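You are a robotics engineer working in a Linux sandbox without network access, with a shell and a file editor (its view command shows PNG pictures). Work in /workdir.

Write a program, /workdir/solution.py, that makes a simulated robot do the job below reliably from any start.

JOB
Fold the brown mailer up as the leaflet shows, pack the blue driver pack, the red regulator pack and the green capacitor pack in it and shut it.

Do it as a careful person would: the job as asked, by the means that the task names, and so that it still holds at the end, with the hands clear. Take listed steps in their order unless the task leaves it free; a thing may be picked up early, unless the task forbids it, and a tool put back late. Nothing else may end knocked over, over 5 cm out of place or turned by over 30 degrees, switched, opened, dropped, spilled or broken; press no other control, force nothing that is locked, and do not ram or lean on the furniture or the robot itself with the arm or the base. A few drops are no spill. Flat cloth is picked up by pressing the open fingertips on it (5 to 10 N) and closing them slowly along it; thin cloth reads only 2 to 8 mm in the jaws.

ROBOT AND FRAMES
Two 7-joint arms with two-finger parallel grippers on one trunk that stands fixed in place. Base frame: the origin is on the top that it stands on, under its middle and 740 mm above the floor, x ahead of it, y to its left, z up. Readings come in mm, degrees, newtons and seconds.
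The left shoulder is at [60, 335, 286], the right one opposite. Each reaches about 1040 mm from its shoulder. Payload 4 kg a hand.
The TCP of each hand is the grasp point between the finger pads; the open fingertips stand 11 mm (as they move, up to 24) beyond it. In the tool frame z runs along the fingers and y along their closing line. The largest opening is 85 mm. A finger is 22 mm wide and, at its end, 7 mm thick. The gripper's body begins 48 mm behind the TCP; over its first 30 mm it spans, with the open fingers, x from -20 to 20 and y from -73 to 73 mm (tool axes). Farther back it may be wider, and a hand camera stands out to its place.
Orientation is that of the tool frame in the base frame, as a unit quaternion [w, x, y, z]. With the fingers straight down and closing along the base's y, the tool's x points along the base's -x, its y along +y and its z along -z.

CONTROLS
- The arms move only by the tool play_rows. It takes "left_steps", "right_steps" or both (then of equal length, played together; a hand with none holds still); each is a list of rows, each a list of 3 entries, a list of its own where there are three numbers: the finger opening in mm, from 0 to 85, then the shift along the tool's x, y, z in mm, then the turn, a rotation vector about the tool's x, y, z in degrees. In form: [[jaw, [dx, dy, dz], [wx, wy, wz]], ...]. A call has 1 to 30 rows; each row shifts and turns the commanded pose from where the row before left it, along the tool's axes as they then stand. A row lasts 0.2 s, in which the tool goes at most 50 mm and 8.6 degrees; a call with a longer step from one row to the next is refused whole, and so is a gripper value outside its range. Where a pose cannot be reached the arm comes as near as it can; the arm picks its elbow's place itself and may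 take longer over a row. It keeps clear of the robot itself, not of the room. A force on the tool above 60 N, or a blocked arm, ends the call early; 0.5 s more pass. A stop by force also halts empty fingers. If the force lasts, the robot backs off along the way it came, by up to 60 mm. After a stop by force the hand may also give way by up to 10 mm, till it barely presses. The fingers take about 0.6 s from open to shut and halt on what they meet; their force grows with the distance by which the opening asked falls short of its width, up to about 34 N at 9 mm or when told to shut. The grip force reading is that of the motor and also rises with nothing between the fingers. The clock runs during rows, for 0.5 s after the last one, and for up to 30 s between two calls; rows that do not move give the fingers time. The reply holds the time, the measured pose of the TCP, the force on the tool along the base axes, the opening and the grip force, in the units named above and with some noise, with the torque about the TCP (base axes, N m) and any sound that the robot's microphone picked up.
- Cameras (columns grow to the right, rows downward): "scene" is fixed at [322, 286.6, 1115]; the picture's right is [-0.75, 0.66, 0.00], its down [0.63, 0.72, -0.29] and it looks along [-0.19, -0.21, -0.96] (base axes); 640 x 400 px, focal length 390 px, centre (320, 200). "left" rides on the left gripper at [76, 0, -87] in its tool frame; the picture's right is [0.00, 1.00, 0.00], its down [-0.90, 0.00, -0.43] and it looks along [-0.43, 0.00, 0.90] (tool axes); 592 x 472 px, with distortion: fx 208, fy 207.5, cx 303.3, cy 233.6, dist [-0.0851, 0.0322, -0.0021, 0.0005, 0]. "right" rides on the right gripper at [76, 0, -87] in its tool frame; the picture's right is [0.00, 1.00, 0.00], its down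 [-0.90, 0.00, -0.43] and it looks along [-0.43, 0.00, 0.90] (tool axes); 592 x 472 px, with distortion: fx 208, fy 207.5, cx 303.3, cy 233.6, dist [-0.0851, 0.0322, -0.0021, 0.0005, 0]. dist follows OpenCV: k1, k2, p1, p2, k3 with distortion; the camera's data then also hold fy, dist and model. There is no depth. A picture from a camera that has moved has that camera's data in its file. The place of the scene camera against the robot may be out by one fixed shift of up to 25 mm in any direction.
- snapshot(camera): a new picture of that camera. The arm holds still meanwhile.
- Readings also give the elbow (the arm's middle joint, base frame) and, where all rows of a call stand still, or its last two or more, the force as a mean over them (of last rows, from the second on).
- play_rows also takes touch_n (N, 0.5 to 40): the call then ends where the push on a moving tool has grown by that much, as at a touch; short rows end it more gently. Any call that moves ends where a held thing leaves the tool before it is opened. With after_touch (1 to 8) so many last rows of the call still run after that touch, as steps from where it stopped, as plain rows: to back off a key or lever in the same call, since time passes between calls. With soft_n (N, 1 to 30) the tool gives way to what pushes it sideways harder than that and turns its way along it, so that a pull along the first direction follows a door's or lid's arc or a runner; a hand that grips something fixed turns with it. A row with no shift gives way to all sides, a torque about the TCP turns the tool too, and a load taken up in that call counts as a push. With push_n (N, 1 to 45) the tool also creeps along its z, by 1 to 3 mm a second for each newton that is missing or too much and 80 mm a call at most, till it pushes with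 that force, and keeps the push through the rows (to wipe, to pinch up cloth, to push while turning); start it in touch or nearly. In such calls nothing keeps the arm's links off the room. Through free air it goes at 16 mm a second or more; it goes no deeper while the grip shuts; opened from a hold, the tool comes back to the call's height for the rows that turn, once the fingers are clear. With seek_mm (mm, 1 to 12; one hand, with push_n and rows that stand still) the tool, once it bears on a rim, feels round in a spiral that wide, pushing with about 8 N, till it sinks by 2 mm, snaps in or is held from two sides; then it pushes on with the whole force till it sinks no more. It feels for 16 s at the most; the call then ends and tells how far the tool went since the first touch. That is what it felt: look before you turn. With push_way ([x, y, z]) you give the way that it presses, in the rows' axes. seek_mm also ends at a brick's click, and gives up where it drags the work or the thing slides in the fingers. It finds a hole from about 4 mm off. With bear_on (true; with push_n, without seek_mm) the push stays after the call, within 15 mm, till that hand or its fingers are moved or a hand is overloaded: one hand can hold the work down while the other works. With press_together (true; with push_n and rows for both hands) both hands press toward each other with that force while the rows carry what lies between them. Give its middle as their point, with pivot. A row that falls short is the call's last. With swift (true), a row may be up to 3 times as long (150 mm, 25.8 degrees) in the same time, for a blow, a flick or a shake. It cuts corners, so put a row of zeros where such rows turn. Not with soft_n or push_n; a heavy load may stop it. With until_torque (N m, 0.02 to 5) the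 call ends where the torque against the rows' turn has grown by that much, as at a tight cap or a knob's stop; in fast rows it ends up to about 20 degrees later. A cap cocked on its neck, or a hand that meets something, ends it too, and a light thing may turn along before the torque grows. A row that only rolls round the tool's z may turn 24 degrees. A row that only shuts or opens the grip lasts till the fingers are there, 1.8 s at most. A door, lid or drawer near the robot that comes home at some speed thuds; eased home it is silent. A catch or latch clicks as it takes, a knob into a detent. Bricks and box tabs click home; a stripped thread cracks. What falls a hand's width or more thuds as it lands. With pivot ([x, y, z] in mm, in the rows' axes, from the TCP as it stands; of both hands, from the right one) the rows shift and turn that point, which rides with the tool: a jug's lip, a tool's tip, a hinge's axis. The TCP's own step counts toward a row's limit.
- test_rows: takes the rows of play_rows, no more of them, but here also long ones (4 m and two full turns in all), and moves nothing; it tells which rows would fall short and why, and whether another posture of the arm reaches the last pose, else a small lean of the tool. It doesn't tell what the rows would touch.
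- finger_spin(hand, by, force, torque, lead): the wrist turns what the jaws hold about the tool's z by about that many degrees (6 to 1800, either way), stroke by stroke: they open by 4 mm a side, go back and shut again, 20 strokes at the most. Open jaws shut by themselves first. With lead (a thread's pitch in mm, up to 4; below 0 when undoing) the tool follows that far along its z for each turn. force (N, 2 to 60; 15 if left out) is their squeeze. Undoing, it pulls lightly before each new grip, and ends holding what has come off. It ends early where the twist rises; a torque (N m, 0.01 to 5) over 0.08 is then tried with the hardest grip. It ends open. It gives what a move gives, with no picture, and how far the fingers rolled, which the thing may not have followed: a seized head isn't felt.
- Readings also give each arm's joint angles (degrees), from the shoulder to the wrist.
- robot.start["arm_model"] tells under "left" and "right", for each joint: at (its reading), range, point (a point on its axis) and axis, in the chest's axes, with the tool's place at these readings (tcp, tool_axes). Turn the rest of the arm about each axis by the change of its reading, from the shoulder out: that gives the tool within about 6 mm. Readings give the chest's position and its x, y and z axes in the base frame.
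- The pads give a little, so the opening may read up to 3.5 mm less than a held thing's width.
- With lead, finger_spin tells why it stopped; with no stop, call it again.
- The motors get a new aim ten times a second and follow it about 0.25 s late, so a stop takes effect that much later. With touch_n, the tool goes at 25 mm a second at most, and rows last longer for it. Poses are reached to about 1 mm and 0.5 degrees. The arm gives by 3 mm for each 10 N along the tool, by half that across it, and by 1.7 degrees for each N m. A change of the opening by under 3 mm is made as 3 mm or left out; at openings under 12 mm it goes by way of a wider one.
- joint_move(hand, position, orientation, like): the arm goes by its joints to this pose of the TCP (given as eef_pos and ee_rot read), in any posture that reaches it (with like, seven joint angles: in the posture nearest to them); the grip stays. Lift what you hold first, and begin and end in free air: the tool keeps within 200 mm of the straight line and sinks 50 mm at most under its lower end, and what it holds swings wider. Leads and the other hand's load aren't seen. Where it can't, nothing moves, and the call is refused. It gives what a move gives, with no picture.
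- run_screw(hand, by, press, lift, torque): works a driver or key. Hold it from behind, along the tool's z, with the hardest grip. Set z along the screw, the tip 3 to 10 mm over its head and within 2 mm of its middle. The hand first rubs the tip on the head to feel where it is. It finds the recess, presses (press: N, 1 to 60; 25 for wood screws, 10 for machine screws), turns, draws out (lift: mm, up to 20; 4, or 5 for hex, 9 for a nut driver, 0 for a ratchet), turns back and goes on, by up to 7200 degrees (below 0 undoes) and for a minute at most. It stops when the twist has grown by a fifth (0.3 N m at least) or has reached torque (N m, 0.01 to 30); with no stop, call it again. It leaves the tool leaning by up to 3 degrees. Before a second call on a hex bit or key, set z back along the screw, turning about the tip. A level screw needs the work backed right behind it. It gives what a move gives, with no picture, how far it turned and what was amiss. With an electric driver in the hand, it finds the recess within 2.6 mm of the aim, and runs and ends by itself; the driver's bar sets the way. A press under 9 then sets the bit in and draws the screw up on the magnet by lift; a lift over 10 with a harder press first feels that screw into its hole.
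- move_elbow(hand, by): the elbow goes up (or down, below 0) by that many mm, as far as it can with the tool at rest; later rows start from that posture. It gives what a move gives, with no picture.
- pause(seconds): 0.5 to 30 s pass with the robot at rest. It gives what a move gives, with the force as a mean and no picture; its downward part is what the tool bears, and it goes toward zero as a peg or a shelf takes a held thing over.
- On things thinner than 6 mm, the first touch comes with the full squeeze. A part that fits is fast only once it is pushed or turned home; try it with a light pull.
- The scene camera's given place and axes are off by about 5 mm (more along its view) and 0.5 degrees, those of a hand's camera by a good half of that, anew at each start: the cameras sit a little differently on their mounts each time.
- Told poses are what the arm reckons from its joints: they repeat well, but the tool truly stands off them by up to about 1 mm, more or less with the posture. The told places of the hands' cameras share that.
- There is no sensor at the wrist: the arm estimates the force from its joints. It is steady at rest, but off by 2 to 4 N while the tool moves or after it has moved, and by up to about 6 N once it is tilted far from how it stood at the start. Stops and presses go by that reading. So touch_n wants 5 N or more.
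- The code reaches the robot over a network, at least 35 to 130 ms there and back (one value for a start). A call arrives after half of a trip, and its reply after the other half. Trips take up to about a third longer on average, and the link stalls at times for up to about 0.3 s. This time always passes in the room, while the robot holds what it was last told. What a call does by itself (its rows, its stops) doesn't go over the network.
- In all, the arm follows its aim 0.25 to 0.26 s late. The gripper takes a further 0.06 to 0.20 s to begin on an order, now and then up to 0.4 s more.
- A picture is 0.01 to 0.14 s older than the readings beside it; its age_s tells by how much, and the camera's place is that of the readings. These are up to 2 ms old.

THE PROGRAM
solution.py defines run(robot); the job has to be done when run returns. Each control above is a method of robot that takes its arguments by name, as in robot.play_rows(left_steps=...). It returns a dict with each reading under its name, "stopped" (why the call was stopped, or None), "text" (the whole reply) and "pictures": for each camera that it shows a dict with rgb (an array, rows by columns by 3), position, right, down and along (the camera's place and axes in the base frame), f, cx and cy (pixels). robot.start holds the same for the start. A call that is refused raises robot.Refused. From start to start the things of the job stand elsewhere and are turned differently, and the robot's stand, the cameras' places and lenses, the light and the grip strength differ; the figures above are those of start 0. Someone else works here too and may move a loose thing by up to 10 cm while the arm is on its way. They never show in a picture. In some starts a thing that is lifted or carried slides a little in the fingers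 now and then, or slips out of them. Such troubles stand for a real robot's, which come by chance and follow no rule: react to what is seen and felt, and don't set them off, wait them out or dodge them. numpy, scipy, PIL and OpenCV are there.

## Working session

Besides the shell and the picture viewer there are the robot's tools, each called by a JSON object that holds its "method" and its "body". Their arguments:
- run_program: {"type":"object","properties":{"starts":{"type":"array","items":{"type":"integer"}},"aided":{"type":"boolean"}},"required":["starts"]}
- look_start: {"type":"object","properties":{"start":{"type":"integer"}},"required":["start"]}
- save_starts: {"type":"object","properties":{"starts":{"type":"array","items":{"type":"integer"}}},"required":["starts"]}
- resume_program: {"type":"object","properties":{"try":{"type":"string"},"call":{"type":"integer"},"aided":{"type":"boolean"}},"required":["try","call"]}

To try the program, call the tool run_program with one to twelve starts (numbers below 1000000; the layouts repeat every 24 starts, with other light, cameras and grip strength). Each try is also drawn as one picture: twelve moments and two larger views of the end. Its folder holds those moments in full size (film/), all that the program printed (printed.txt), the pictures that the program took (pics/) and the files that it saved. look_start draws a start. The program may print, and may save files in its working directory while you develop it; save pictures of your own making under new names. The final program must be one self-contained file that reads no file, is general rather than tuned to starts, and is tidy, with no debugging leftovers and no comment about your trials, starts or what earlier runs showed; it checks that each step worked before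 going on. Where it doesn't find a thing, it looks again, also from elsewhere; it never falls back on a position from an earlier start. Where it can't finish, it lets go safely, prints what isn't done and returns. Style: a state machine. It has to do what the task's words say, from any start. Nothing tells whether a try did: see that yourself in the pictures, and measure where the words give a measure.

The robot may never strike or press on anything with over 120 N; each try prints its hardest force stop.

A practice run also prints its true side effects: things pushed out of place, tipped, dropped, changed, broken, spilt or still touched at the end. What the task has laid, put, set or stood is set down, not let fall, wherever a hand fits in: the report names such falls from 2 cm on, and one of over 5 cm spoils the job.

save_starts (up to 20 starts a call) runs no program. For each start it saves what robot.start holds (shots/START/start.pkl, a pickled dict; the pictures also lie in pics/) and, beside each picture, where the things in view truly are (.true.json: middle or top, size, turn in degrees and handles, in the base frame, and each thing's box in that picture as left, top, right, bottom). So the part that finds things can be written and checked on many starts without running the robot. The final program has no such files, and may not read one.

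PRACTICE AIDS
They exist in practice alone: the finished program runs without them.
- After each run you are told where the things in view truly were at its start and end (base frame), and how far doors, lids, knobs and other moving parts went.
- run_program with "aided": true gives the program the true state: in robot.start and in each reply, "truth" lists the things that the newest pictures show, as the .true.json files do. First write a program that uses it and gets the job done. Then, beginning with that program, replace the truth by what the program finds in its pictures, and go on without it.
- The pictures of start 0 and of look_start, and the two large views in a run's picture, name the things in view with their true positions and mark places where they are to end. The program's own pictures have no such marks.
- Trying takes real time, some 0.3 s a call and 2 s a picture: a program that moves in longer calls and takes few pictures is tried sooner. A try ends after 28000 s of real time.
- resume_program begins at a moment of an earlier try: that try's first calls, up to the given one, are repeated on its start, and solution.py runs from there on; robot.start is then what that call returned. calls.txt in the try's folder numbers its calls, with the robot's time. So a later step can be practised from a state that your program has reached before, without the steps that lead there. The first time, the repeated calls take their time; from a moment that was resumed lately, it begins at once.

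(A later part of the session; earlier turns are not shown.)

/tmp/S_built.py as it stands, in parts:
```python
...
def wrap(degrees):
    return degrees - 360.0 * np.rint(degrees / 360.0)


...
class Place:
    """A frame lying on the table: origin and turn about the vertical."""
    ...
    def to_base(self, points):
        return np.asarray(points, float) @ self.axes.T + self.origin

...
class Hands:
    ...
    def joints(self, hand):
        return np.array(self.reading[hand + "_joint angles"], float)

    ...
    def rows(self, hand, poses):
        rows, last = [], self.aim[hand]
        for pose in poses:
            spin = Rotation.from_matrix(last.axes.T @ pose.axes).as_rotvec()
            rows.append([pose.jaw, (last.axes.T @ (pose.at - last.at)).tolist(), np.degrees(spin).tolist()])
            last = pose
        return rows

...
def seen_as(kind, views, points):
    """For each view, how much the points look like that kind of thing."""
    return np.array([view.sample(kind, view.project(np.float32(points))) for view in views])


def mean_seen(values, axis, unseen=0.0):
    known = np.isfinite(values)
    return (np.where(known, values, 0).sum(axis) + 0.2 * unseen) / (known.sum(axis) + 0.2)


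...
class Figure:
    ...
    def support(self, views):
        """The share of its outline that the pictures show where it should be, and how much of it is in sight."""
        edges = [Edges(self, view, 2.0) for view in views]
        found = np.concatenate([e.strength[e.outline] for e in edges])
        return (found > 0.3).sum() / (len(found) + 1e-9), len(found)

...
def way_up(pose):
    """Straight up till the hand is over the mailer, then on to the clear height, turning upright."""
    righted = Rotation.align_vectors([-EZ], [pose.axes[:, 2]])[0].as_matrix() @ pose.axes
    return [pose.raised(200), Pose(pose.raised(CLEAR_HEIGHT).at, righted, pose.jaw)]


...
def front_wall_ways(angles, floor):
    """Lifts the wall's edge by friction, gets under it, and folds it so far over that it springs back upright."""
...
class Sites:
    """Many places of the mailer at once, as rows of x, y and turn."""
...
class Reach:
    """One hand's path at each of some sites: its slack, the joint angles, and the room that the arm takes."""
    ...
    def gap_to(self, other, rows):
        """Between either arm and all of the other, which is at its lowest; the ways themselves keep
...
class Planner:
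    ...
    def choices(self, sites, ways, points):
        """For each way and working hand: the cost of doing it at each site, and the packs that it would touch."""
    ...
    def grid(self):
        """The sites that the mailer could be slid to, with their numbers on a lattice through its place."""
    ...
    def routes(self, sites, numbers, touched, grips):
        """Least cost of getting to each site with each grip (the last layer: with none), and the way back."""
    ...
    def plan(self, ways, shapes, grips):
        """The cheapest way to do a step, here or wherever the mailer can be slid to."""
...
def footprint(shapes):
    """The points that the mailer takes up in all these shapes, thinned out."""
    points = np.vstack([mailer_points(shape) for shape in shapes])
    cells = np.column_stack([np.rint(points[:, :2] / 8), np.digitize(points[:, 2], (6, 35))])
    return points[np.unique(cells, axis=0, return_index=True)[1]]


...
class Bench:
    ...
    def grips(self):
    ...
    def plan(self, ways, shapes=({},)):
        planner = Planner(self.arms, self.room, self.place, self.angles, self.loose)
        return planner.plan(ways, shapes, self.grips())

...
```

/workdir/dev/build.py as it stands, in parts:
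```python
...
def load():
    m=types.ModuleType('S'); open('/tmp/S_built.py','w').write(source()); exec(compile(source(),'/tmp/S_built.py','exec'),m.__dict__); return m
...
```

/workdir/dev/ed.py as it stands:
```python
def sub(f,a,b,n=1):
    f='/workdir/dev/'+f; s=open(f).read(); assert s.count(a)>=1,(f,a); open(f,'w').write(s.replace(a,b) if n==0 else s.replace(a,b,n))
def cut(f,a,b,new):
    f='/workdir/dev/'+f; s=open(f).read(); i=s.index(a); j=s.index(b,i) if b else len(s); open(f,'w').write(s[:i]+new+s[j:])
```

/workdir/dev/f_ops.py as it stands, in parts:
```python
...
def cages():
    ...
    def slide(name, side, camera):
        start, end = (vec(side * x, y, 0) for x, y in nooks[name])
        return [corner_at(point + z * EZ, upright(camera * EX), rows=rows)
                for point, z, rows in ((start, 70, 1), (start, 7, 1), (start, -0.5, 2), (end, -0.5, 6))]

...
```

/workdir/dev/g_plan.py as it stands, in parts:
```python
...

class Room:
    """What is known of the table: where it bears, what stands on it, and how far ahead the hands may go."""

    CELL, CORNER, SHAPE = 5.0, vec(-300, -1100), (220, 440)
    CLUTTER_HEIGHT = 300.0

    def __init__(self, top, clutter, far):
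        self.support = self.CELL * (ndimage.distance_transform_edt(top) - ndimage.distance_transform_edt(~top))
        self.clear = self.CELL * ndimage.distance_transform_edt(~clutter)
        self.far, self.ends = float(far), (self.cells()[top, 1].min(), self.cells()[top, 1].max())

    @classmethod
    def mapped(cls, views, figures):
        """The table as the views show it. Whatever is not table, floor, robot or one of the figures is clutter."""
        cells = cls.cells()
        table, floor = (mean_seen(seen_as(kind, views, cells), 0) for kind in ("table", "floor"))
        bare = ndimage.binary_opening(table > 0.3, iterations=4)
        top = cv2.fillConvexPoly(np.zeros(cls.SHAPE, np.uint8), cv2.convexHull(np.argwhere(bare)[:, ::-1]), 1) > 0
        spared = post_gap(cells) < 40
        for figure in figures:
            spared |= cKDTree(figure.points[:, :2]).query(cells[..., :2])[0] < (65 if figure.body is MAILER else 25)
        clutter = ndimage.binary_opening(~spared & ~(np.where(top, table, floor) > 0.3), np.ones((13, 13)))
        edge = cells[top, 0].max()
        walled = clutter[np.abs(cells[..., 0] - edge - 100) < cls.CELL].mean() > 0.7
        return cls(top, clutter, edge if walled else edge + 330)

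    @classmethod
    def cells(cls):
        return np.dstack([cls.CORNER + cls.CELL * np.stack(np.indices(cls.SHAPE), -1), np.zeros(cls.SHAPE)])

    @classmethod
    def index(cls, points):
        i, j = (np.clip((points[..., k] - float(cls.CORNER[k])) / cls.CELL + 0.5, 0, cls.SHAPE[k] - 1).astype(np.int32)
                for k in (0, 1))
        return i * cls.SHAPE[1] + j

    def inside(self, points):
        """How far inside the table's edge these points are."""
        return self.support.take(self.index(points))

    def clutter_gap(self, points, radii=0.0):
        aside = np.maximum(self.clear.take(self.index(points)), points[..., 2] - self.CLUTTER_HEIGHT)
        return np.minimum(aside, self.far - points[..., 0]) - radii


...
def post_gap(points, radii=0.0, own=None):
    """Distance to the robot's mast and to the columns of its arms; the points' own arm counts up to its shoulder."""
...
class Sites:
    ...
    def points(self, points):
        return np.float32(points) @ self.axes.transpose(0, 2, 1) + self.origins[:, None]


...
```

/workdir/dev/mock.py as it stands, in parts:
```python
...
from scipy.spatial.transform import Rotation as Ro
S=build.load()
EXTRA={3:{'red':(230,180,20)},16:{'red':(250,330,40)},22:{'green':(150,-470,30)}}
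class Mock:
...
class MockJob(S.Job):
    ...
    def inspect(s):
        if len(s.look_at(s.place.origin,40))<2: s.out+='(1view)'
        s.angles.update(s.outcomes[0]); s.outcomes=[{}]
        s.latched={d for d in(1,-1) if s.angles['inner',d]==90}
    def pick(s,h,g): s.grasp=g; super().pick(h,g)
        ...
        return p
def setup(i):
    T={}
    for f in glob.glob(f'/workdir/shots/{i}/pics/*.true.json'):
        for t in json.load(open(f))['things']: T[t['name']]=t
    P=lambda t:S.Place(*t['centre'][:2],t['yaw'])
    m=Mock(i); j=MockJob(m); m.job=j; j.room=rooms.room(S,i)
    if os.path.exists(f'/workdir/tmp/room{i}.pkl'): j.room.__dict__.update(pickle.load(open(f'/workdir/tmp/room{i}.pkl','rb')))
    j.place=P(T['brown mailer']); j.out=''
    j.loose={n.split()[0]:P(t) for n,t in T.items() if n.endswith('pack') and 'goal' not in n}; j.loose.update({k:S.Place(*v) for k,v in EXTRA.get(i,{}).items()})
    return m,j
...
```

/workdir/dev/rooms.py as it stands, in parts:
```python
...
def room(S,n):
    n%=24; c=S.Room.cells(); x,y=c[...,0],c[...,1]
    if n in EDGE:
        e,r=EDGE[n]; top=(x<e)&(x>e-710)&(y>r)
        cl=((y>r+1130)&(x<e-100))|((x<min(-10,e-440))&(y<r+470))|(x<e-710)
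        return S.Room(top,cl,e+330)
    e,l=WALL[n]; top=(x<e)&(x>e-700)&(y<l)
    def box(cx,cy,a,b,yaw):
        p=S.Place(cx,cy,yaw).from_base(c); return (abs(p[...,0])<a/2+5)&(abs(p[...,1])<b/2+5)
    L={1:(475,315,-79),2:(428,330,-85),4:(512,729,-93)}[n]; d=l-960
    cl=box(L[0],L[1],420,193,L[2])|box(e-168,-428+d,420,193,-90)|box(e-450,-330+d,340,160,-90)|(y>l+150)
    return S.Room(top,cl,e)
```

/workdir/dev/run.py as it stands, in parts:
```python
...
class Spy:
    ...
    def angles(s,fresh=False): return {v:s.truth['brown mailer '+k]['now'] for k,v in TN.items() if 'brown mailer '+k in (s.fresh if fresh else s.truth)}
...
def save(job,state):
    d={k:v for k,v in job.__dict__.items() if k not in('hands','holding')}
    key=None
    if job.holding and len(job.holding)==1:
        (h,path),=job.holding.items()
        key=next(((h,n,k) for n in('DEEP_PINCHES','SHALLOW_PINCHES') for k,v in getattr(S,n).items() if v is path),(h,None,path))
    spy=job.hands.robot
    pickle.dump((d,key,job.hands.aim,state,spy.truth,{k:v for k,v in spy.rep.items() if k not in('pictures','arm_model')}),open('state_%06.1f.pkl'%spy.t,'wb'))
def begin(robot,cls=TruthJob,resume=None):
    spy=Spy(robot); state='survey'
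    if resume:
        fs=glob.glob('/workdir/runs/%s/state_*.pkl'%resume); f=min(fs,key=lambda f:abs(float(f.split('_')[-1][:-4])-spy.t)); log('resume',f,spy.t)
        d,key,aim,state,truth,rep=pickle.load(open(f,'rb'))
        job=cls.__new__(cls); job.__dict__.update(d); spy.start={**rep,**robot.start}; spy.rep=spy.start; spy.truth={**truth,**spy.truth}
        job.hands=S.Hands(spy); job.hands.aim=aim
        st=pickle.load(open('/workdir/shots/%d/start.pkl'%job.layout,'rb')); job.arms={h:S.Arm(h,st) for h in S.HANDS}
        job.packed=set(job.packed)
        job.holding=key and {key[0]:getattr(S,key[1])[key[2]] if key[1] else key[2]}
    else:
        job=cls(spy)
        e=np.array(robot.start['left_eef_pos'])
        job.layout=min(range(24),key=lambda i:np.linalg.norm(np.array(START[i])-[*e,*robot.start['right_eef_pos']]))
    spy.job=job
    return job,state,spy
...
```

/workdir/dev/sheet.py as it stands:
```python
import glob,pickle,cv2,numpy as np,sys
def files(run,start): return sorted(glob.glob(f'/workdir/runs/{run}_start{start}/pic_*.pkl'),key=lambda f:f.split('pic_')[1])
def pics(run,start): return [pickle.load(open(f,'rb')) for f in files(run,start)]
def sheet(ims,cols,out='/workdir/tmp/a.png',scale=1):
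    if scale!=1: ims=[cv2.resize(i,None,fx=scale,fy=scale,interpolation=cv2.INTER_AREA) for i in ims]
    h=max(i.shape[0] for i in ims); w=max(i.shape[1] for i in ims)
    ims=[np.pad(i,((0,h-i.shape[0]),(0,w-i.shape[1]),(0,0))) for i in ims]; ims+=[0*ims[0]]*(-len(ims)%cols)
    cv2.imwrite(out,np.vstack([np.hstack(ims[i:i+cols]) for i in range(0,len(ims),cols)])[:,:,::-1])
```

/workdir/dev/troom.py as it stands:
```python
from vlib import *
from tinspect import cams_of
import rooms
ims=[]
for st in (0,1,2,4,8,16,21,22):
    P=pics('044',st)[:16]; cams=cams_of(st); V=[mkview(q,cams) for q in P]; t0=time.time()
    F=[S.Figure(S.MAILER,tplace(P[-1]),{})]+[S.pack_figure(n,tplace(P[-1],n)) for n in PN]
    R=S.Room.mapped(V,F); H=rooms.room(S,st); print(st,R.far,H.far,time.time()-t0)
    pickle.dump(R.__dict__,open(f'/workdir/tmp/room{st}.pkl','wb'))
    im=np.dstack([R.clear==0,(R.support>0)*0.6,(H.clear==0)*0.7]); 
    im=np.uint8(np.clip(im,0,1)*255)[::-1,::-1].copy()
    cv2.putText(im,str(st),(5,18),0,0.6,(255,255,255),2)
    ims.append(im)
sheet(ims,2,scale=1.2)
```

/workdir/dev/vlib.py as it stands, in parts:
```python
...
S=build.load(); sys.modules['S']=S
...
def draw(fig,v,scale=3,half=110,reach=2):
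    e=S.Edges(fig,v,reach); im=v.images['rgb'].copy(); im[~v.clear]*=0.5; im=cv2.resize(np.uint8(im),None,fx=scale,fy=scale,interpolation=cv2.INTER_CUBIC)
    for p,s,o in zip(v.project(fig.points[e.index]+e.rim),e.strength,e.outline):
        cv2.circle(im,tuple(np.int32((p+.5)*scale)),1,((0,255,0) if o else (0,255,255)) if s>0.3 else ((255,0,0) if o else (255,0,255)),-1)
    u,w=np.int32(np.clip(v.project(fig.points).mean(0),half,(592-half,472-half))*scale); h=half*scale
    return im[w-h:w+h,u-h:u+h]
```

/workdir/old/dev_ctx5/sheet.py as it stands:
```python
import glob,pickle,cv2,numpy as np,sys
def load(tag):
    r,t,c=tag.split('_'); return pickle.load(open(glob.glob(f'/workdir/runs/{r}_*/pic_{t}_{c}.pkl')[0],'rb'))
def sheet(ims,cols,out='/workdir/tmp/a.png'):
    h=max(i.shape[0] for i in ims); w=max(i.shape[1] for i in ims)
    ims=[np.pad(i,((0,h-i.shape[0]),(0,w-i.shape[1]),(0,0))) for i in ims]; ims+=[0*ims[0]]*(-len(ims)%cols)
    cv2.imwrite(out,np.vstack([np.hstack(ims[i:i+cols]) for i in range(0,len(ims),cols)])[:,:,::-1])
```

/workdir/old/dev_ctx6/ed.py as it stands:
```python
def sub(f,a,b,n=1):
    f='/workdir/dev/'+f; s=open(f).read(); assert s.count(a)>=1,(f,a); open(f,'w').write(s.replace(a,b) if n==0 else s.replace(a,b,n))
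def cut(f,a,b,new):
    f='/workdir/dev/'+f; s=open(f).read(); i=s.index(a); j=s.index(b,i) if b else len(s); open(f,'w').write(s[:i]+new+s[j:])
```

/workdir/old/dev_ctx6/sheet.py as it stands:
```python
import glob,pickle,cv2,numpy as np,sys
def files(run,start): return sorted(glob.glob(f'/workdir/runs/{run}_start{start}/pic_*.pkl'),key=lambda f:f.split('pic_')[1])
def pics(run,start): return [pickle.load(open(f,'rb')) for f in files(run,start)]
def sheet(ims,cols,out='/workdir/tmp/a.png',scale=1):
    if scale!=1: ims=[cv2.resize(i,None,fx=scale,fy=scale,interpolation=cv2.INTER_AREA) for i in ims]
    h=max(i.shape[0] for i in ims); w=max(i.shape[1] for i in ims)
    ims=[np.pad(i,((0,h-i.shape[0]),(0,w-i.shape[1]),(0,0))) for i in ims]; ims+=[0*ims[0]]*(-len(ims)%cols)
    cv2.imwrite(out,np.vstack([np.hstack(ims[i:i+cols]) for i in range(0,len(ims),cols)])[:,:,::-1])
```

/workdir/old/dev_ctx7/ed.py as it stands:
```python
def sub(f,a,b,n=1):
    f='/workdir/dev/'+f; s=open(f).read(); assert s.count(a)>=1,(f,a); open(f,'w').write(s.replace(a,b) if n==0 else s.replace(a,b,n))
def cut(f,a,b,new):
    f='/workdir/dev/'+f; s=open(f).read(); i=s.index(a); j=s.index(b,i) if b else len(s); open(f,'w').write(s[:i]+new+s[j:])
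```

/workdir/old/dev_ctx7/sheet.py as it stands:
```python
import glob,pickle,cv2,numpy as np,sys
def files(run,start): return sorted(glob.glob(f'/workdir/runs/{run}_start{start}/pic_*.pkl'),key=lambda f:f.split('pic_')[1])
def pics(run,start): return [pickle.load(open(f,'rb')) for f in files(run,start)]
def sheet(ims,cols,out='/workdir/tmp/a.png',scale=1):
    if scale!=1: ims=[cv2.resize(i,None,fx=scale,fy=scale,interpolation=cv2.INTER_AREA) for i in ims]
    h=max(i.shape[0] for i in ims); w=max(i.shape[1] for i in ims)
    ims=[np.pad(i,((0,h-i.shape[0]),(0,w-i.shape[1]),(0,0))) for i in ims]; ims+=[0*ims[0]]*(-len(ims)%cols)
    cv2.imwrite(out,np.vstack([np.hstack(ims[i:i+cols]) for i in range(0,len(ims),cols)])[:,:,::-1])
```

```bash
cd /workdir; for s in 97 98 100 103; do echo "--- $s"; cut -c1-190 runs/049_start$s/log.txt | head -36; done
```

```text
--- 97
  0.0 == survey  |133,-49,2 y-87 t0| 
   survey (+0.4 -0.4 -0.2) red(-0.1 -0.4 -0.5) green(-0.8 -0.9 +0.7) blue(-0.1 -0.5 +1.0) far 640.0
 44.4 == make_room  |133,-49,2 y-87 t0| 
   pick 74 blue left tilt 10 skew -20 (-0.1 -0.5 +21.0) > (+0.5 -0.6 +20.0) w39.2
   stopped 86: stopped in row 21 (left hand): the force on the tool changed by as much as was asked; the commanded pose now lies on the row's line, as far along as t
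 90.7 == make_room  |133,-49,2 y-87 t0| 
   plan 3s: ('way 6 by right', [(['left', 'right'], '(313.4, -169.4, 370.3 deg)')], ['red', 'red'])
   pick 108 red right tilt 10 skew 0 (-0.1 +1.6 +0.5) > (-0.2 +0.3 +0.3) w46.1
   stopped 124: stopped in row 21 (right hand): the force on the tool changed by as much as was asked; the commanded pose now lies on the row's line, as far along as 
   plan 4s: ('way 6 by right', [(['left', 'right'], '(313.4, -169.4, 370.3 deg)')], [])
   confirm 190 (+26.4 +23.6 +14.3) > (+26.4 +23.6 +14.3) kept
!! Trouble with the front wall: the mailer is not where it was
190.3 == recover  |287,-193,2 y-4 t0| 
   inspect 2 views 1s (+0.2 -0.0 +0.3) sup0.99/483 
196.2 == front_wall  |287,-193,2 y-4 t0| 
   plan 4s: ('way 6 by right', [(['left', 'right'], '(327.2, -193.0, 3.8 deg)')], [])
   confirm 232 (+18.2 +4.0 +3.8) > (+18.2 +4.0 +3.8) kept
!! Trouble with the front wall: the mailer is not where it was
232.5 == recover  |309,-197,2 y0 t0| 
   inspect 2 views 0s (+0.5 -0.7 +0.3) sup0.99/480 
239.0 == front_wall  |309,-197,2 y0 t0| 
   plan 0s: ('way 6 by right', [], [])
   inspect 2 views 3s (+0.4 -0.3 +0.3) sup0.98/509 F=90+0 fe-=-27+0 fe+=-27+1
299.6 == front_wall  |309,-195,2 y1 t0| F=90 fe-=-27 fe+=-27
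299.6 == end back_wall  |309,-195,2 y1 t0| F=90 fe-=-27 fe+=-27
--- 98
  0.0 == survey  |151,-6,2 y-104 t0| 
   survey (+0.1 -1.2 -0.3) red(-0.4 -1.2 -1.8) green(+0.5 -1.3 +0.3) blue(-0.2 +0.1 +1.2) far 640.0
 44.8 == make_room  |151,-6,2 y-104 t0| 
   pick 71 green left tilt 45 skew 38 (+3.5 +20.7 -33.7) > (+4.0 +21.4 -34.0) w36.7
 85.9 == make_room  |151,-6,2 y-104 t0| 
   pick 100 blue left tilt -55 skew 0 (-0.2 +0.1 +0.2) > (-0.4 -0.5 -0.2) w39.4
126.7 == make_room  |151,-6,2 y-104 t0| 
   plan 2s: None
!! Trouble with the front wall: no place was found where the arms can do this
   inspect 2 views 0s (-0.1 -0.9 -0.3) sup0.99/488  green(+20.0 +10.0 +4.0)
137.8 == front_wall  |151,-6,2 y-104 t0| 
   plan 2s: None
!! Trouble with the front wall: no place was found where the arms can do this
   inspect 2 views 0s (-0.2 -1.0 -0.2) sup0.99/488  green(+20.0 +10.0 +4.0)
142.2 == front_wall  |151,-6,2 y-104 t0| 
   plan 2s: None
!! Trouble with the front wall: no place was found where the arms can do this
   inspect 2 views 0s (-0.2 -1.0 -0.2) sup0.99/488  green(+20.0 +10.0 +4.0)
146.2 == front_wall  |151,-6,2 y-104 t0| 
   plan 2s: None
!! Trouble with the front wall: no place was found where the arms can do this
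   inspect 2 views 1s (-0.2 -1.0 -0.2) sup0.99/488  green(+20.0 +10.0 +4.0)
150.7 == front_wall  |151,-6,2 y-104 t0| 
   plan 2s: None
!! Trouble with the front wall: no place was found where the arms can do this
   inspect 2 views 0s (-0.2 -1.0 -0.3) sup0.99/488  green(+20.0 +10.0 +4.0)
155.5 == front_wall  |151,-6,2 y-104 t0| 
   plan 2s: None
!! Trouble with the front wall: no place was found where the arms can do this
   inspect 2 views 0s (-0.2 -0.9 -0.2) sup0.99/488  green(+20.0 +10.0 +4.0)
159.8 == front_wall  |151,-6,2 y-104 t0| 
   plan 2s: None
!! Trouble with the front wall: no place was found where the arms can do this
too many troubles
159.8 == end recover  |151,-6,2 y-104 t0| 
--- 100
  0.0 == survey  |197,367,2 y-100 t0| 
   survey (+0.1 -1.9 -0.1) red(+0.7 -2.3 +0.8) green(+2.2 -1.3 +1.1) blue(+1.8 -2.4 +0.4) far 640.0
 45.0 == make_room  |197,367,2 y-100 t0| 
   plan 1s: ('way 3 by left', [(['left', 'right'], '(357.1, 265.1, 199.9 deg)')], [])
   inspect 2 views 3s (+0.3 -0.8 -0.1) sup0.99/514 F=90-0 fe-=-26+1 fe+=-26+1
172.9 == front_wall  |355,261,2 y-160 t0| F=90 fe-=-26 fe+=-26
172.9 == end back_wall  |355,261,2 y-160 t0| F=90 fe-=-26 fe+=-26
--- 103
  0.0 == survey  |212,-130,2 y59 t0| 
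   survey (+0.3 +0.1 +0.1) red(+0.1 -0.3 -0.4) green(-0.5 +1.7 +0.2) blue(+0.2 +0.8 +0.9) far 740.0
 42.0 == make_room  |212,-130,2 y59 t0| 
   plan 0s: ('way 11 by right', [], [])
   inspect 2 views 2s (+0.2 +0.2 +0.1) sup0.96/457 F=89-0 fe-=-23+1 fe+=-23+2
111.7 == front_wall  |210,-129,2 y60 t0| F=89 fe-=-23 fe+=-23
111.7 == end back_wall  |210,-129,2 y60 t0| F=89 fe-=-23 fe+=-23
```

```bash
cd /workdir; cat dev/post.py; cat > tmp/t.py <<'E'
from vlib import *
import glob
def bench(run,t,lay):
    fs=glob.glob('/workdir/runs/%s/state_*.pkl'%run); f=min(fs,key=lambda f:abs(float(f.split('_')[-1][:-4])-t))
    d=pickle.load(open(f,'rb'))[0]; j=S.Job.__new__(S.Job); j.__dict__.update(d); return j
j=bench('049_start98',137,2); print(j.place,j.loose)
G=j.grips(); print(len(G))
P=S.Planner(j.arms,j.room,j.place,j.angles,j.loose); sites,numbers,touched=P.grid(); print(len(sites.rows),P.allowed)
reached,before,usable=P.routes(sites,numbers,touched,G); print([int(u.sum()) for u in usable],[int(np.isfinite(r).sum()) for r in reached])
ways=S.front_wall_ways(j.angles,-1.5); pts=S.footprint([{**j.angles,'front':a} for a in(20,90,150)])
ok=np.zeros(len(sites.rows),bool)
for way,w,cost,hits in P.choices(sites,ways,pts): ok|=np.isfinite(cost)
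print(ok.sum()); R=sites.rows[np.isfinite(reached[-1])]; print(R.min(0),R.max(0))
for yaw in np.unique(sites.rows[:,2]):
    m=sites.rows[:,2]==yaw; print(int(S.wrap(yaw)),m.sum(),(ok&m).sum(),(np.isfinite(reached[-1])&m).sum(),end=' | ')
names=[]
for g in G: print([ (tuple(np.int32(p[-1].at[:2])),int(p[-1].axes[0,0])) for p in g.values()])
E
dev/py tmp/t.py | sed 's/np.int32//g'
```

```text
# rebuild a mock job from a saved state + last picture's readings (dev only)
import sys; sys.path.insert(0,'/workdir/dev')
from mock import *
import sheet
sys.modules['S']=S
np.set_printoptions(precision=0,suppress=True,linewidth=200)
def state(run,start,k=-1):
    f=sorted(glob.glob(f'/workdir/runs/{run}_start{start}/state_*.pkl'))[k]
    d,key,aim,st,truth,rep=pickle.load(open(f,'rb'))
    m=Mock(start%24); j=MockJob(m); m.job=j; arms=j.arms; j.__dict__.update(d); j.arms=arms; j.out=''; j.state=st
    m.r.update({k:v for k,v in rep.items() if k.startswith(('left','right'))}); j.hands.reading=dict(m.r); j.hands.aim=aim
    return m,j
(150.9, -6.9, 255.7 deg) {'red': (178.6, -417.2, -1.8 deg), 'green': (90.0, 510.0, 30.0 deg), 'blue': (273.2, -269.1, 300.4 deg)}
12
9658 [[0. 0. 0.]]
[650, 440, 727, 652, 721, 504, 902, 829, 1390, 1469, 429, 287] [0, 0, 0, 0, 0, 0, 0, 0, 0, 0, 0, 0, 1]
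1945
[150.9  -6.9 255.7] [150.9  -6.9 255.7]
-104 154 0 1 | -96 154 0 0 | -89 148 0 0 | -81 143 0 0 | -74 136 0 0 | -66 129 0 0 | -59 125 0 0 | -51 123 0 0 | -44 124 0 0 | -36 127 0 0 | -29 138 1 0 | -21 140 2 0 | -14 151 5 0 | -6 163 15 0 | 0 171 25 0 | 8 179 39 0 | 15 187 51 0 | 23 187 78 0 | 30 199 94 0 | 38 199 102 0 | 45 212 93 0 | 53 233 91 0 | 60 259 88 0 | 68 261 85 0 | 75 273 80 0 | 83 288 87 0 | 90 304 103 0 | 98 311 91 0 | 105 319 79 0 | 113 328 89 0 | 120 335 93 0 | 128 314 75 0 | 135 286 58 0 | 143 249 44 0 | 150 236 28 0 | 158 215 27 0 | 165 208 34 0 | 173 197 31 0 | -179 188 29 0 | -171 185 31 0 | -164 179 26 0 | -156 178 32 0 | -149 190 52 0 | -141 179 45 0 | -134 171 30 0 | -126 165 12 0 | -119 162 0 0 | -111 156 0 0 | [(((124), (132)), 1), (((-124), (132)), 1)]
[(((124), (132)), 1), (((-95), (246)), 1)]
[(((124), (132)), 1), (((-162), (-68)), 1)]
[(((124), (132)), 1), (((-162), (-68)), -1)]
[(((124), (132)), -1), (((-124), (132)), 1)]
[(((124), (132)), -1), (((-95), (246)), 1)]
[(((124), (132)), -1), (((-162), (-68)), 1)]
[(((124), (132)), -1), (((-162), (-68)), -1)]
[(((-124), (132)), 1), (((95), (246)), 1)]
[(((-124), (132)), 1), (((95), (246)), -1)]
[(((95), (246)), 1), (((-124), (132)), 1)]
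[(((95), (246)), -1), (((-124), (132)), 1)]
```

```bash
cd /workdir; cat >> dev/vlib.py <<'E'
import glob
def bench(run,t):
    fs=glob.glob('/workdir/runs/%s/state_*.pkl'%run); f=min(fs,key=lambda f:abs(float(f.split('_')[-1][:-4])-t))
    d=pickle.load(open(f,'rb'))[0]; j=S.Job.__new__(S.Job); j.__dict__.update(d); return j
E
cat > tmp/t.py <<'E'
from vlib import *
for run,t in(('049_start98',137),('049_start97',100),('049_start100',50)):
  j=bench(run,t); here=S.Sites([j.place.x,j.place.y,j.place.yaw]); print(run,j.place)
  for g in j.grips():
    R=[S.Reach(j.arms[h],j.room,[S.way_up(p[0])[-1],p[-1]],here) for h,p in g.items()]
    print([(int(p[-1].at[0]),int(p[-1].at[1]),int(p[-1].axes[0,0]),j.place.to_base(p[-1].at)[:2].round().tolist()) for p in g.values()],[round(float(r.slack[0])) for r in R],R[0].gap_to(R[1],[0]).round(),[r.joints[0,-1,3:].round().tolist() for r in R if r.slack[0]<6])
E
dev/py tmp/t.py; cut -c1-150 runs/049_start97/calls.txt | sed -n 50,75p
```

```text
049_start98 (150.9, -6.9, 255.7 deg)
[(124, 132, 1, [248.0, -160.0]), (-124, 132, 1, [309.0, 81.0])] [24, -3] [-50.] [[99.0, -44.0, 46.0, -126.0]]
[(124, 132, 1, [248.0, -160.0]), (-95, 246, 1, [413.0, 24.0])] [24, 14] [-65.] []
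[(124, 132, 1, [248.0, -160.0]), (-162, -68, 1, [124.0, 167.0])] [24, 13] [-71.] []
[(124, 132, 1, [248.0, -160.0]), (-162, -68, -1, [124.0, 167.0])] [24, -1] [-34.] [[95.0, -0.0, 39.0, -7.0]]
[(124, 132, -1, [248.0, -160.0]), (-124, 132, 1, [309.0, 81.0])] [24, -3] [-50.] [[99.0, -44.0, 46.0, -126.0]]
[(124, 132, -1, [248.0, -160.0]), (-95, 246, 1, [413.0, 24.0])] [24, 14] [-65.] []
[(124, 132, -1, [248.0, -160.0]), (-162, -68, 1, [124.0, 167.0])] [24, 13] [-71.] []
[(124, 132, -1, [248.0, -160.0]), (-162, -68, -1, [124.0, 167.0])] [24, -1] [-34.] [[95.0, -0.0, 39.0, -7.0]]
[(-124, 132, 1, [309.0, 81.0]), (95, 246, 1, [366.0, -160.0])] [-3, 39] [104.] [[124.0, 0.0, 20.0, 59.0]]
[(-124, 132, 1, [309.0, 81.0]), (95, 246, -1, [366.0, -160.0])] [-3, 39] [104.] [[124.0, 0.0, 20.0, 59.0]]
[(95, 246, 1, [366.0, -160.0]), (-124, 132, 1, [309.0, 81.0])] [14, -3] [-28.] [[99.0, -44.0, 46.0, -126.0]]
[(95, 246, -1, [366.0, -160.0]), (-124, 132, 1, [309.0, 81.0])] [14, -3] [-28.] [[99.0, -44.0, 46.0, -126.0]]
049_start97 (133.4, -49.4, 272.8 deg)
[(124, 132, 1, [271.0, -167.0]), (-124, 132, 1, [259.0, 81.0])] [21, 26] [-45.] []
[(124, 132, 1, [271.0, -167.0]), (-124, 132, -1, [259.0, 81.0])] [21, 31] [-67.] []
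[(124, 132, 1, [271.0, -167.0]), (-95, 246, 1, [375.0, 58.0])] [21, -5] [-65.] [[95.0, -0.0, 39.0, -138.0]]
[(124, 132, -1, [271.0, -167.0]), (-124, 132, 1, [259.0, 81.0])] [16, 26] [-73.] []
[(124, 132, -1, [271.0, -167.0]), (-124, 132, -1, [259.0, 81.0])] [16, 31] [-77.] []
[(124, 132, -1, [271.0, -167.0]), (-95, 246, 1, [375.0, 58.0])] [16, -5] [-62.] [[95.0, -0.0, 39.0, -138.0]]
[(-124, 132, 1, [259.0, 81.0]), (124, 132, 1, [271.0, -167.0])] [29, 10] [95.] []
[(-124, 132, 1, [259.0, 81.0]), (124, 132, -1, [271.0, -167.0])] [29, 10] [95.] []
[(-124, 132, 1, [259.0, 81.0]), (95, 246, 1, [384.0, -132.0])] [29, 38] [104.] []
[(-124, 132, 1, [259.0, 81.0]), (95, 246, -1, [384.0, -132.0])] [29, 38] [104.] []
[(-124, 132, -1, [259.0, 81.0]), (124, 132, 1, [271.0, -167.0])] [29, 10] [148.] []
[(-124, 132, -1, [259.0, 81.0]), (124, 132, -1, [271.0, -167.0])] [29, 10] [95.] []
[(-124, 132, -1, [259.0, 81.0]), (95, 246, 1, [384.0, -132.0])] [29, 38] [147.] []
[(-124, 132, -1, [259.0, 81.0]), (95, 246, -1, [384.0, -132.0])] [29, 38] [104.] []
[(95, 246, 1, [384.0, -132.0]), (-124, 132, 1, [259.0, 81.0])] [17, 26] [-4.] []
[(95, 246, 1, [384.0, -132.0]), (-124, 132, -1, [259.0, 81.0])] [17, 31] [-32.] []
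[(95, 246, -1, [384.0, -132.0]), (-124, 132, 1, [259.0, 81.0])] [17, 26] [-4.] []
[(95, 246, -1, [384.0, -132.0]), (-124, 132, -1, [259.0, 81.0])] [17, 31] [-32.] []
[(-95, 246, 1, [375.0, 58.0]), (124, 132, 1, [271.0, -167.0])] [-5, 10] [104.] [[112.0, 0.0, 28.0, 46.0]]
[(-95, 246, 1, [375.0, 58.0]), (124, 132, -1, [271.0, -167.0])] [-5, 10] [104.] [[112.0, 0.0, 28.0, 46.0]]
049_start100 (197.1, 365.1, 259.9 deg)
[(-124, 132, 1, [349.0, 464.0]), (124, 132, 1, [305.0, 220.0])] [9, 11] [95.] []
[(-124, 132, 1, [349.0, 464.0]), (124, 132, -1, [305.0, 220.0])] [9, 12] [95.] []
[(-95, 246, 1, [456.0, 415.0]), (124, 132, 1, [305.0, 220.0])] [14, 11] [104.] []
[(-95, 246, 1, [456.0, 415.0]), (124, 132, -1, [305.0, 220.0])] [14, 12] [104.] []
50 104.4 s snapshot
51 107.6 s play_rows
52 109.1 s play_rows
53 110.8 s play_rows
54 116.2 s joint_move
55 116.3 s test_rows
56 118.0 s play_rows
57 118.8 s play_rows
58 123.8 s play_rows
59 126.6 s play_rows
60 128.2 s play_rows
61 142.7 s joint_move
62 142.8 s test_rows
63 144.2 s play_rows
64 144.3 s snapshot
65 146.2 s play_rows
66 149.8 s play_rows
67 156.1 s joint_move
68 156.2 s test_rows
69 157.9 s play_rows
70 158.0 s snapshot
71 159.8 s play_rows
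72 163.4 s play_rows
73 170.1 s play_rows
74 171.3 s play_rows
75 173.7 s play_rows
```

```bash
cd /workdir; cat > tmp/t.py <<'E'
from vlib import *
for run,t in(('049_start97',196),('049_start97',90),('049_start100',50)):
  j=bench(run,t)
  if t==90: j.loose['red']=S.Place(0,-570,60)
  p=j.plan(S.front_wall_ways(j.angles,-1.5),[{"front": a} for a in (20, 90, 150)])
  for g,pl in p.drags: print(run,j.place,[(h,int(q[-1].at[0]),int(q[-1].at[1]),int(q[-1].axes[0,0])) for h,q in g.items()],pl[::3],pl[-1])
E
dev/py tmp/t.py; ls runs/049_start97/film
```

```text
049_start97 (287.2, -193.0, -3.7 deg) [('left', -95, 246, -1), ('right', 124, 132, -1)] [(297.2, -193.0, -1.8 deg), (327.2, -193.0, 3.8 deg)] (327.2, -193.0, 3.8 deg)
049_start97 (133.4, -49.4, 272.8 deg) [('left', -124, 132, 1), ('right', 124, 132, -1)] [(139.7, -55.7, 275.2 deg), (158.7, -74.7, 282.3 deg), (177.6, -93.6, 289.4 deg), (196.6, -112.6, 296.5 deg), (215.5, -131.5, 303.6 deg), (234.5, -150.5, 310.7 deg), (253.4, -169.4, 317.8 deg), (253.4, -169.4, 333.9 deg), (253.4, -169.4, 350.0 deg), (270.5, -169.4, 359.6 deg), (296.3, -169.4, 366.0 deg)] (313.4, -169.4, 370.3 deg)
049_start100 (197.1, 365.1, 259.9 deg) [('left', -124, 132, 1), ('right', 124, 132, -1)] [(200.4, 361.8, 256.1 deg), (210.4, 351.8, 244.9 deg), (225.9, 342.6, 235.0 deg), (252.1, 335.1, 228.0 deg), (278.4, 327.6, 221.0 deg), (304.6, 320.1, 213.9 deg), (330.9, 312.6, 206.9 deg), (357.1, 305.1, 199.9 deg), (357.1, 265.1, 199.9 deg)] (357.1, 265.1, 199.9 deg)
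00_0s.png
01_15s.png
02_37s.png
03_68s.png
04_80s.png
05_108s.png
06_124s.png
07_170s.png
08_203s.png
09_228s.png
10_274s.png
11_300s.png
```

View /workdir/runs/049_start97/film.png

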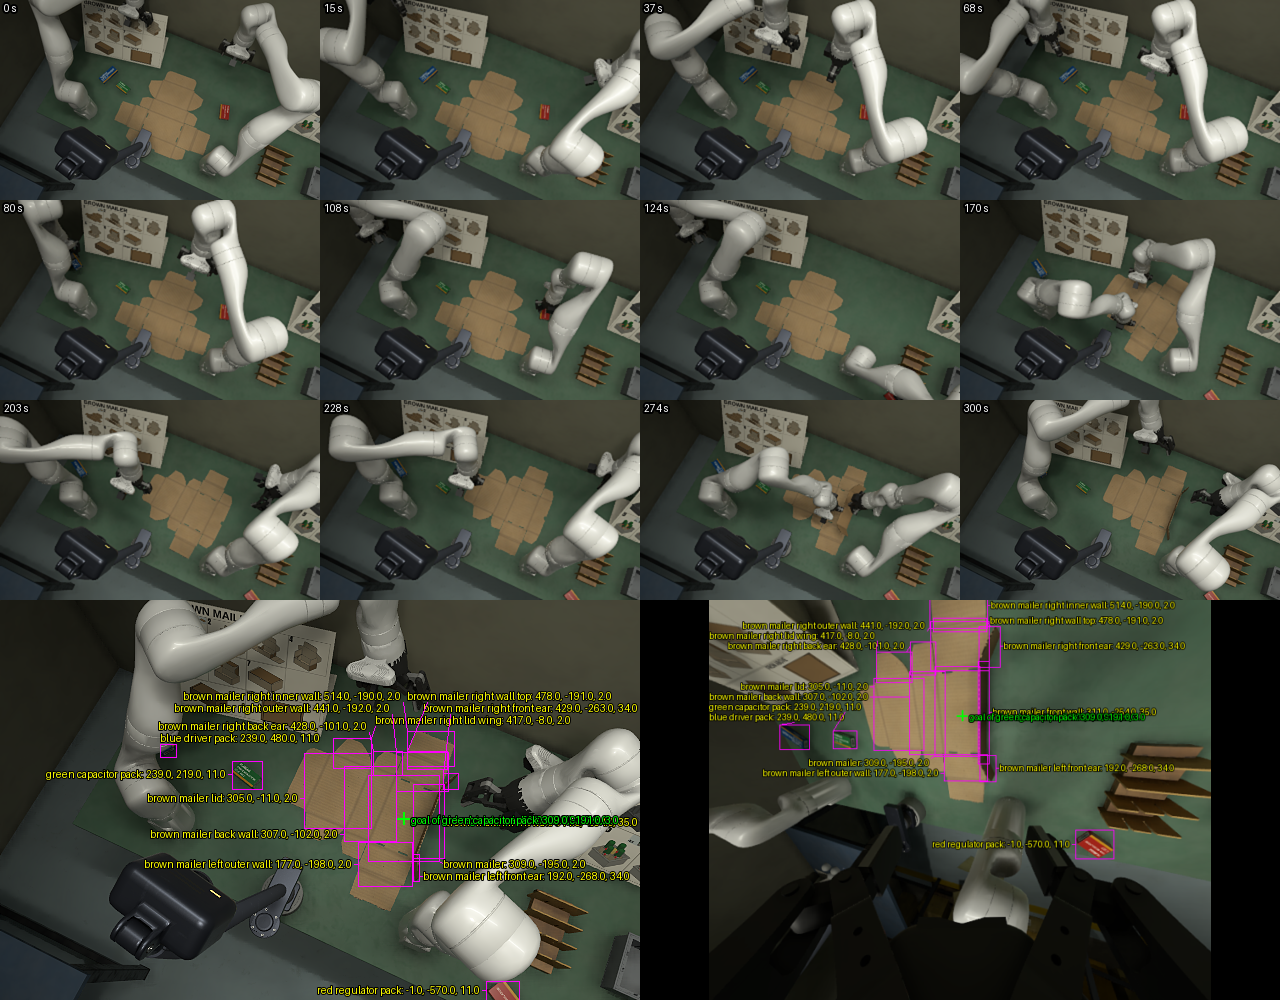

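```bash
cd /workdir; python3 - <<'E'
import sys; sys.path.insert(0,'dev')
from ed import *
sub('f_ops.py','(start, -0.5, 2), (end, -0.5, 6))','(start, -2, 2), (end, -2, 6))')
cut('g_plan.py','class Room','    @classmethod\n    def cells','''class Room:
    """What is known of the table: where it bears, how high things stand on it, and how far ahead the hands may go."""

    CELL, CORNER, SHAPE = 5.0, vec(-300, -1100), (220, 440)
    LEVEL, CLUTTER_HEIGHT = 15, 300

    def __init__(self, top, heights, far):
        self.support = self.CELL * (ndimage.distance_transform_edt(top) - ndimage.distance_transform_edt(~top))
        free = heights <= np.arange(0, 1.5 * self.CLUTTER_HEIGHT, self.LEVEL)[:, None, None]
        self.clear = np.int16(ndimage.distance_transform_edt(free, (self.LEVEL, self.CELL, self.CELL)))
        self.far, self.ends = float(far), (self.cells()[top, 1].min(), self.cells()[top, 1].max())

    @classmethod
    def mapped(cls, views, figures):
        """The table as the views show it. Whatever is not table, floor, robot or one of the figures is clutter,
        which reaches up to where some view sees the table past it."""
        cells = cls.cells()
        table, floor = (mean_seen(seen_as(kind, views, cells), 0) for kind in ("table", "floor"))
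        bare = ndimage.binary_opening(table > 0.3, iterations=4)
        top = cv2.fillConvexPoly(np.zeros(cls.SHAPE, np.uint8), cv2.convexHull(np.argwhere(bare)[:, ::-1]), 1) > 0
        spared = post_gap(cells) < 40
        for figure in figures:
            spared |= cKDTree(figure.points[:, :2]).query(cells[..., :2])[0] < (65 if figure.body is MAILER else 25)
        clutter = ndimage.binary_opening(~spared & ~(np.where(top, table, floor) > 0.3), np.ones((13, 13)))
        heights, rim = np.zeros(cls.SHAPE), clutter & ndimage.binary_dilation(bare, iterations=30)
        for z in range(0, cls.CLUTTER_HEIGHT, cls.LEVEL):
            solid = clutter.copy()
            solid[rim] = z == 0 or ~(seen_as("table", views, cells[rim] + z * EZ) > 0.8).any(0)
            heights[ndimage.binary_closing(solid, iterations=2) & clutter] = z + cls.LEVEL
        edge = cells[top, 0].max()
        walled = clutter[np.abs(cells[..., 0] - edge - 100) < cls.CELL].mean() > 0.7
        return cls(top, heights, edge if walled else edge + 330)

''')
sub('g_plan.py','''        aside = np.maximum(self.clear.take(self.index(points)), points[..., 2] - self.CLUTTER_HEIGHT)
        return np.minimum(aside, self.far - points[..., 0]) - radii''','''        level = np.clip(points[..., 2] / self.LEVEL - 0.5, 0, len(self.clear) - 1).astype(np.int32)
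        return np.minimum(self.clear.take(self.index(points) + level * self.support.size), self.far - points[..., 0]) - radii''')
sub('rooms.py','S.Room(top,cl,e+330)','S.Room(top,cl*300,e+330)')
sub('rooms.py','S.Room(top,cl,e)','S.Room(top,cl*300,e)')
sub('troom.py',"im=np.dstack([R.clear==0,(R.support>0)*0.6,(H.clear==0)*0.7])","h=(R.clear==0).sum(0)/20; im=np.dstack([h,(R.support>0)*0.4,(h>0)*(1-h)])")
sub('run.py',"""    d={k:v for k,v in job.__dict__.items() if k not in('hands','holding')}""","""    d={k:v for k,v in job.__dict__.items() if k not in('hands','holding','room')}
    if job.room and not os.path.exists('room.pkl'): pickle.dump(job.room,open('room.pkl','wb'))""")
sub('run.py',"job.__dict__.update(d); spy.start","job.__dict__.update(d); job.room=pickle.load(open('/workdir/runs/%s/room.pkl'%resume,'rb')); spy.start")
sub('vlib.py',"j.__dict__.update(d); return j","j.__dict__.update(d)\n    if 'room' not in d: j.room=pickle.load(open('/workdir/runs/%s/room.pkl'%run,'rb'))\n    return j")
sub('post.py',"j.arms=arms; j.out=''","j.arms=arms; j.room=pickle.load(open(f'/workdir/runs/{run}_start{start}/room.pkl','rb')); j.out=''")
E
dev/py dev/troom.py
```

```text
0 640.0 645.0 0.9612767696380615
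1 640.0 640.0 1.0038604736328125
2 635.0 635.0 1.180501937866211
4 640.0 650.0 1.2521116733551025
8 690.0 690.0 0.9356417655944824
16 690.0 695.0 1.0179510116577148
21 790.0 845.0 1.1709554195404053
22 640.0 645.0 0.8974363803863525
```

View /workdir/tmp/a.png

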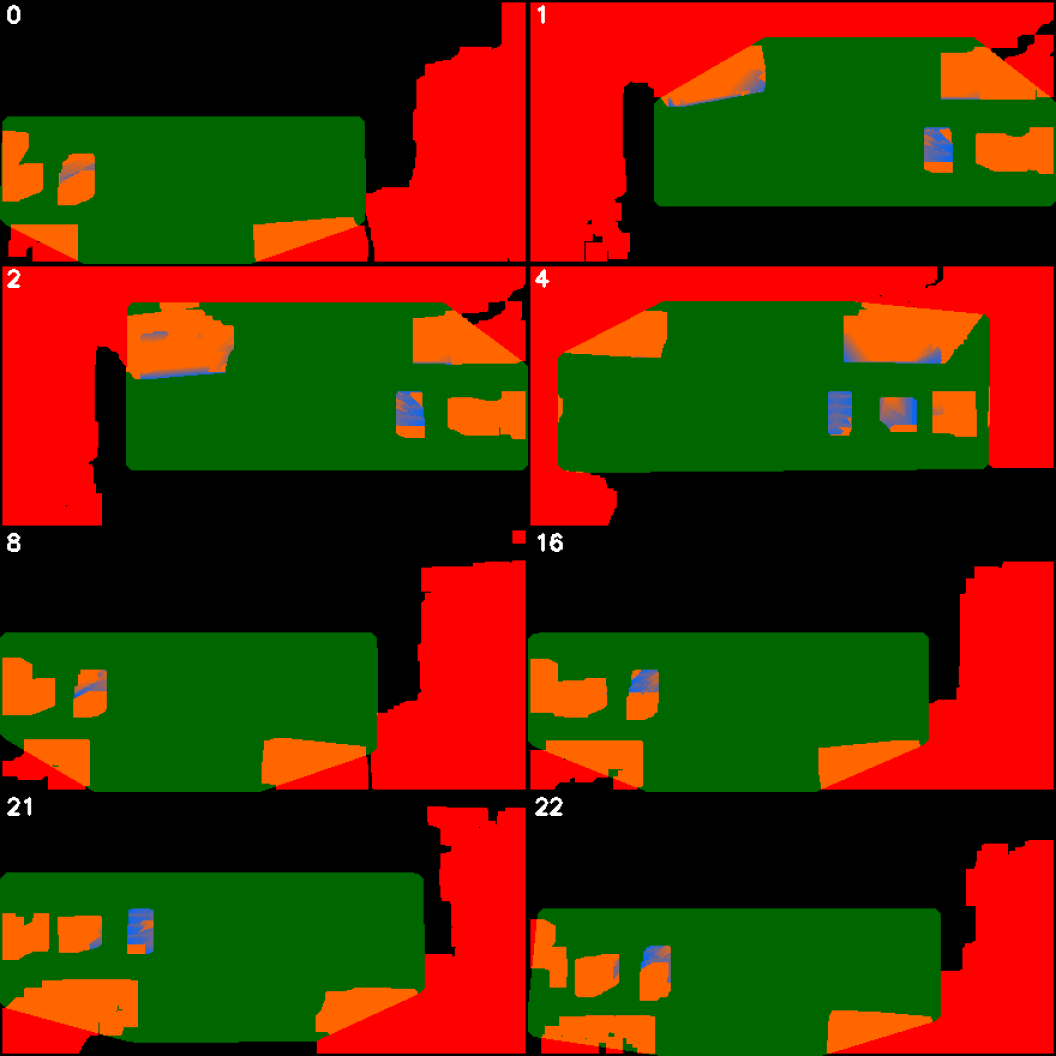

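```bash
cd /workdir; python3 - <<'E'
import sys; sys.path.insert(0,'dev')
from ed import *
sub('mock.py',"        s.angles.update(s.outcomes[0]); s.outcomes=[{}]\n","""        R=s.rng; s.angles.update({k:v if v==90 else v+R.normal()*(4 if k=='back' else 2) for k,v in s.outcomes[0].items()}); s.outcomes=[{}]
        s.place=S.Place(s.place.x+2*R.normal(),s.place.y+2*R.normal(),s.place.yaw+R.normal())
""")
sub('mock.py',"def setup(i):\n","def setup(i):\n    R=np.random.default_rng(i); i%=24\n")
sub('mock.py',"P=lambda t:S.Place(*t['centre'][:2],t['yaw'])","P=lambda t:S.Place(t['centre'][0]+R.normal(),t['centre'][1]+R.normal(),t['yaw']+0.4*R.normal())")
sub('mock.py',"j.out=''\n    j.loose","j.out=''; j.rng=R\n    j.loose")
sub('mock.py',"S=build.load()\n","S=build.load(); S.print=lambda *a:0\n")
E
time dev/py dev/mock.py 1 25 49 73 2 26 50 74 4 28 | cut -c1-330
```

```text
 1 t=953 calls=275 cpu=34 [b>180,480]J[r>0,-570] fr:r6*1(333,-188,3) ba:l2*1(375,-308,10) ea:l0*1(375,-309,87) ea:r0*1(391,-149,94) si:r0*1(315,-91,116) si:l0*1(319,-310,94) pa:r3J pa:r3 pa:l0*1(318,-218,93) fl:r15*1(318,-97,108) wi:r9*1(340,-97,115) wi:r4*1(219,-155,158) li:r0*1(359,-158,166)
25 t=956 calls=276 cpu=34 [b>180,480]J[r>0,-570] fr:r6*1(333,-189,3) ba:l1*1(356,-307,10) ea:l0*1(356,-306,84) ea:r0*1(376,-150,98) si:r0*1(334,-87,113) si:l0*1(295,-307,91) pa:r3J pa:r3 pa:l0*1(295,-226,93) fl:r15*1(318,-107,108) wi:r9*1(322,-84,116) wi:r4*1(224,-145,162) li:r0*1(343,-142,170)
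73 t=936 calls=272 cpu=35 [b>240,480]J[r>0,-570] fr:r6*1(332,-188,3) ba:l1*1(372,-305,10) ea:l0*1(372,-304,83) ea:r0*1(370,-143,99) si:r0*1(330,-81,113) si:l0*1(289,-303,89) pa:r3J pa:r3 pa:l2*1(294,-217,92) fl:l6*1(294,-297,84) wi:l9*1(289,-318,68) wi:l10*1(390,-316,-28) li:r3*1(411,-259,-29)
49 t=968 calls=273 cpu=37 [b>180,480]J[r>0,-570] fr:r6*1(334,-188,3) ba:l2*1(375,-308,10) ea:l0*1(337,-309,78) ea:r0*1(340,-144,101) si:r0*1(319,-103,116) si:l0*1(261,-303,86) pa:r3J pa:r3 pa:l0*1(264,-239,88) fl:l6*1(263,-317,81) wi:l9*1(303,-316,68) wi:l7*1(340,-316,-59) li:r5*1(419,-257,-29)
 2 t=89 calls=38 cpu=4 J[b>270,-270][g>90,510] TROUBLE(front_wall) no place was found where the arms can do this
26 t=879 calls=266 cpu=29 J[b>30,480][g>210,480] fr:r9*1(309,-89,-141) ba:r6*1(289,-50,-158) ea:r1*1(267,-129,134) ea:l0*1(368,-291,95) si:r0*1(312,-92,116) si:l0*1(292,-314,93) pa:r1*1(295,-193,96)J pa:l0J pa:l3J fl:r15*1(313,-92,109) wi:r9*1(309,-92,125) wi:r4*1(229,-134,165) li:r0*1(329,-134,172)
50 t=937 calls=280 cpu=31 J[b>270,-270][g>90,510]J[b>0,-540] fr:r6*1(311,-186,9) ba:r6*1(308,-27,-163) ea:r1*1(247,-108,141) ea:l0*1(346,-307,95) si:r0*1(347,-87,111) si:l0*1(311,-307,95) pa:r1*1(311,-203,95)J pa:l2J pa:r4J fl:r15*1(326,-79,109) wi:r9*1(325,-79,117) wi:r4*1(205,-136,161) li:r0*1(366,-134,161)
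 4 t=883 calls=253 cpu=27  fr:l3*1(356,267,-159)J[r>0,-600] ba:r6*1(381,303,172) ea:r0*1(360,282,90) ea:l0*1(356,102,81) si:l0*1(355,62,95) si:r0*1(317,262,96) pa:r0J pa:l2 pa:l10 fl:l3 wi:r9*1(335,260,118) wi:r7*1(334,260,-114) li:l2*1(417,259,-151)
74 t=949 calls=279 cpu=32 J[b>270,-270][g>90,510]J[b>0,-540] fr:r6*1(311,-186,9) ba:r6*1(312,-28,-165) ea:r1*1(252,-106,135) ea:l0*1(335,-288,90) si:r0*1(316,-89,114) si:l0*1(397,-310,106) pa:r0*1(377,-248,114)J pa:l2J pa:r4J fl:r15*1(366,-99,100) wi:r6*1(367,-99,114) wi:l6*1(425,-295,107) li:r0*1(425,-257,144)
28 t=885 calls=248 cpu=25  fr:l3*1(356,267,-160)J[r>0,-600] ba:r5*1(334,306,178) ea:r0*1(315,301,96) ea:r1*1(398,258,-137) si:l0*1(359,256,-85) si:l0*1(357,57,96) pa:r0J pa:l1 pa:l0 fl:l3*1(357,15,73) wi:l3 wi:r9*1(375,189,111) li:l3
real	2m41.296s
user	4m38.804s
sys	0m13.188s
```

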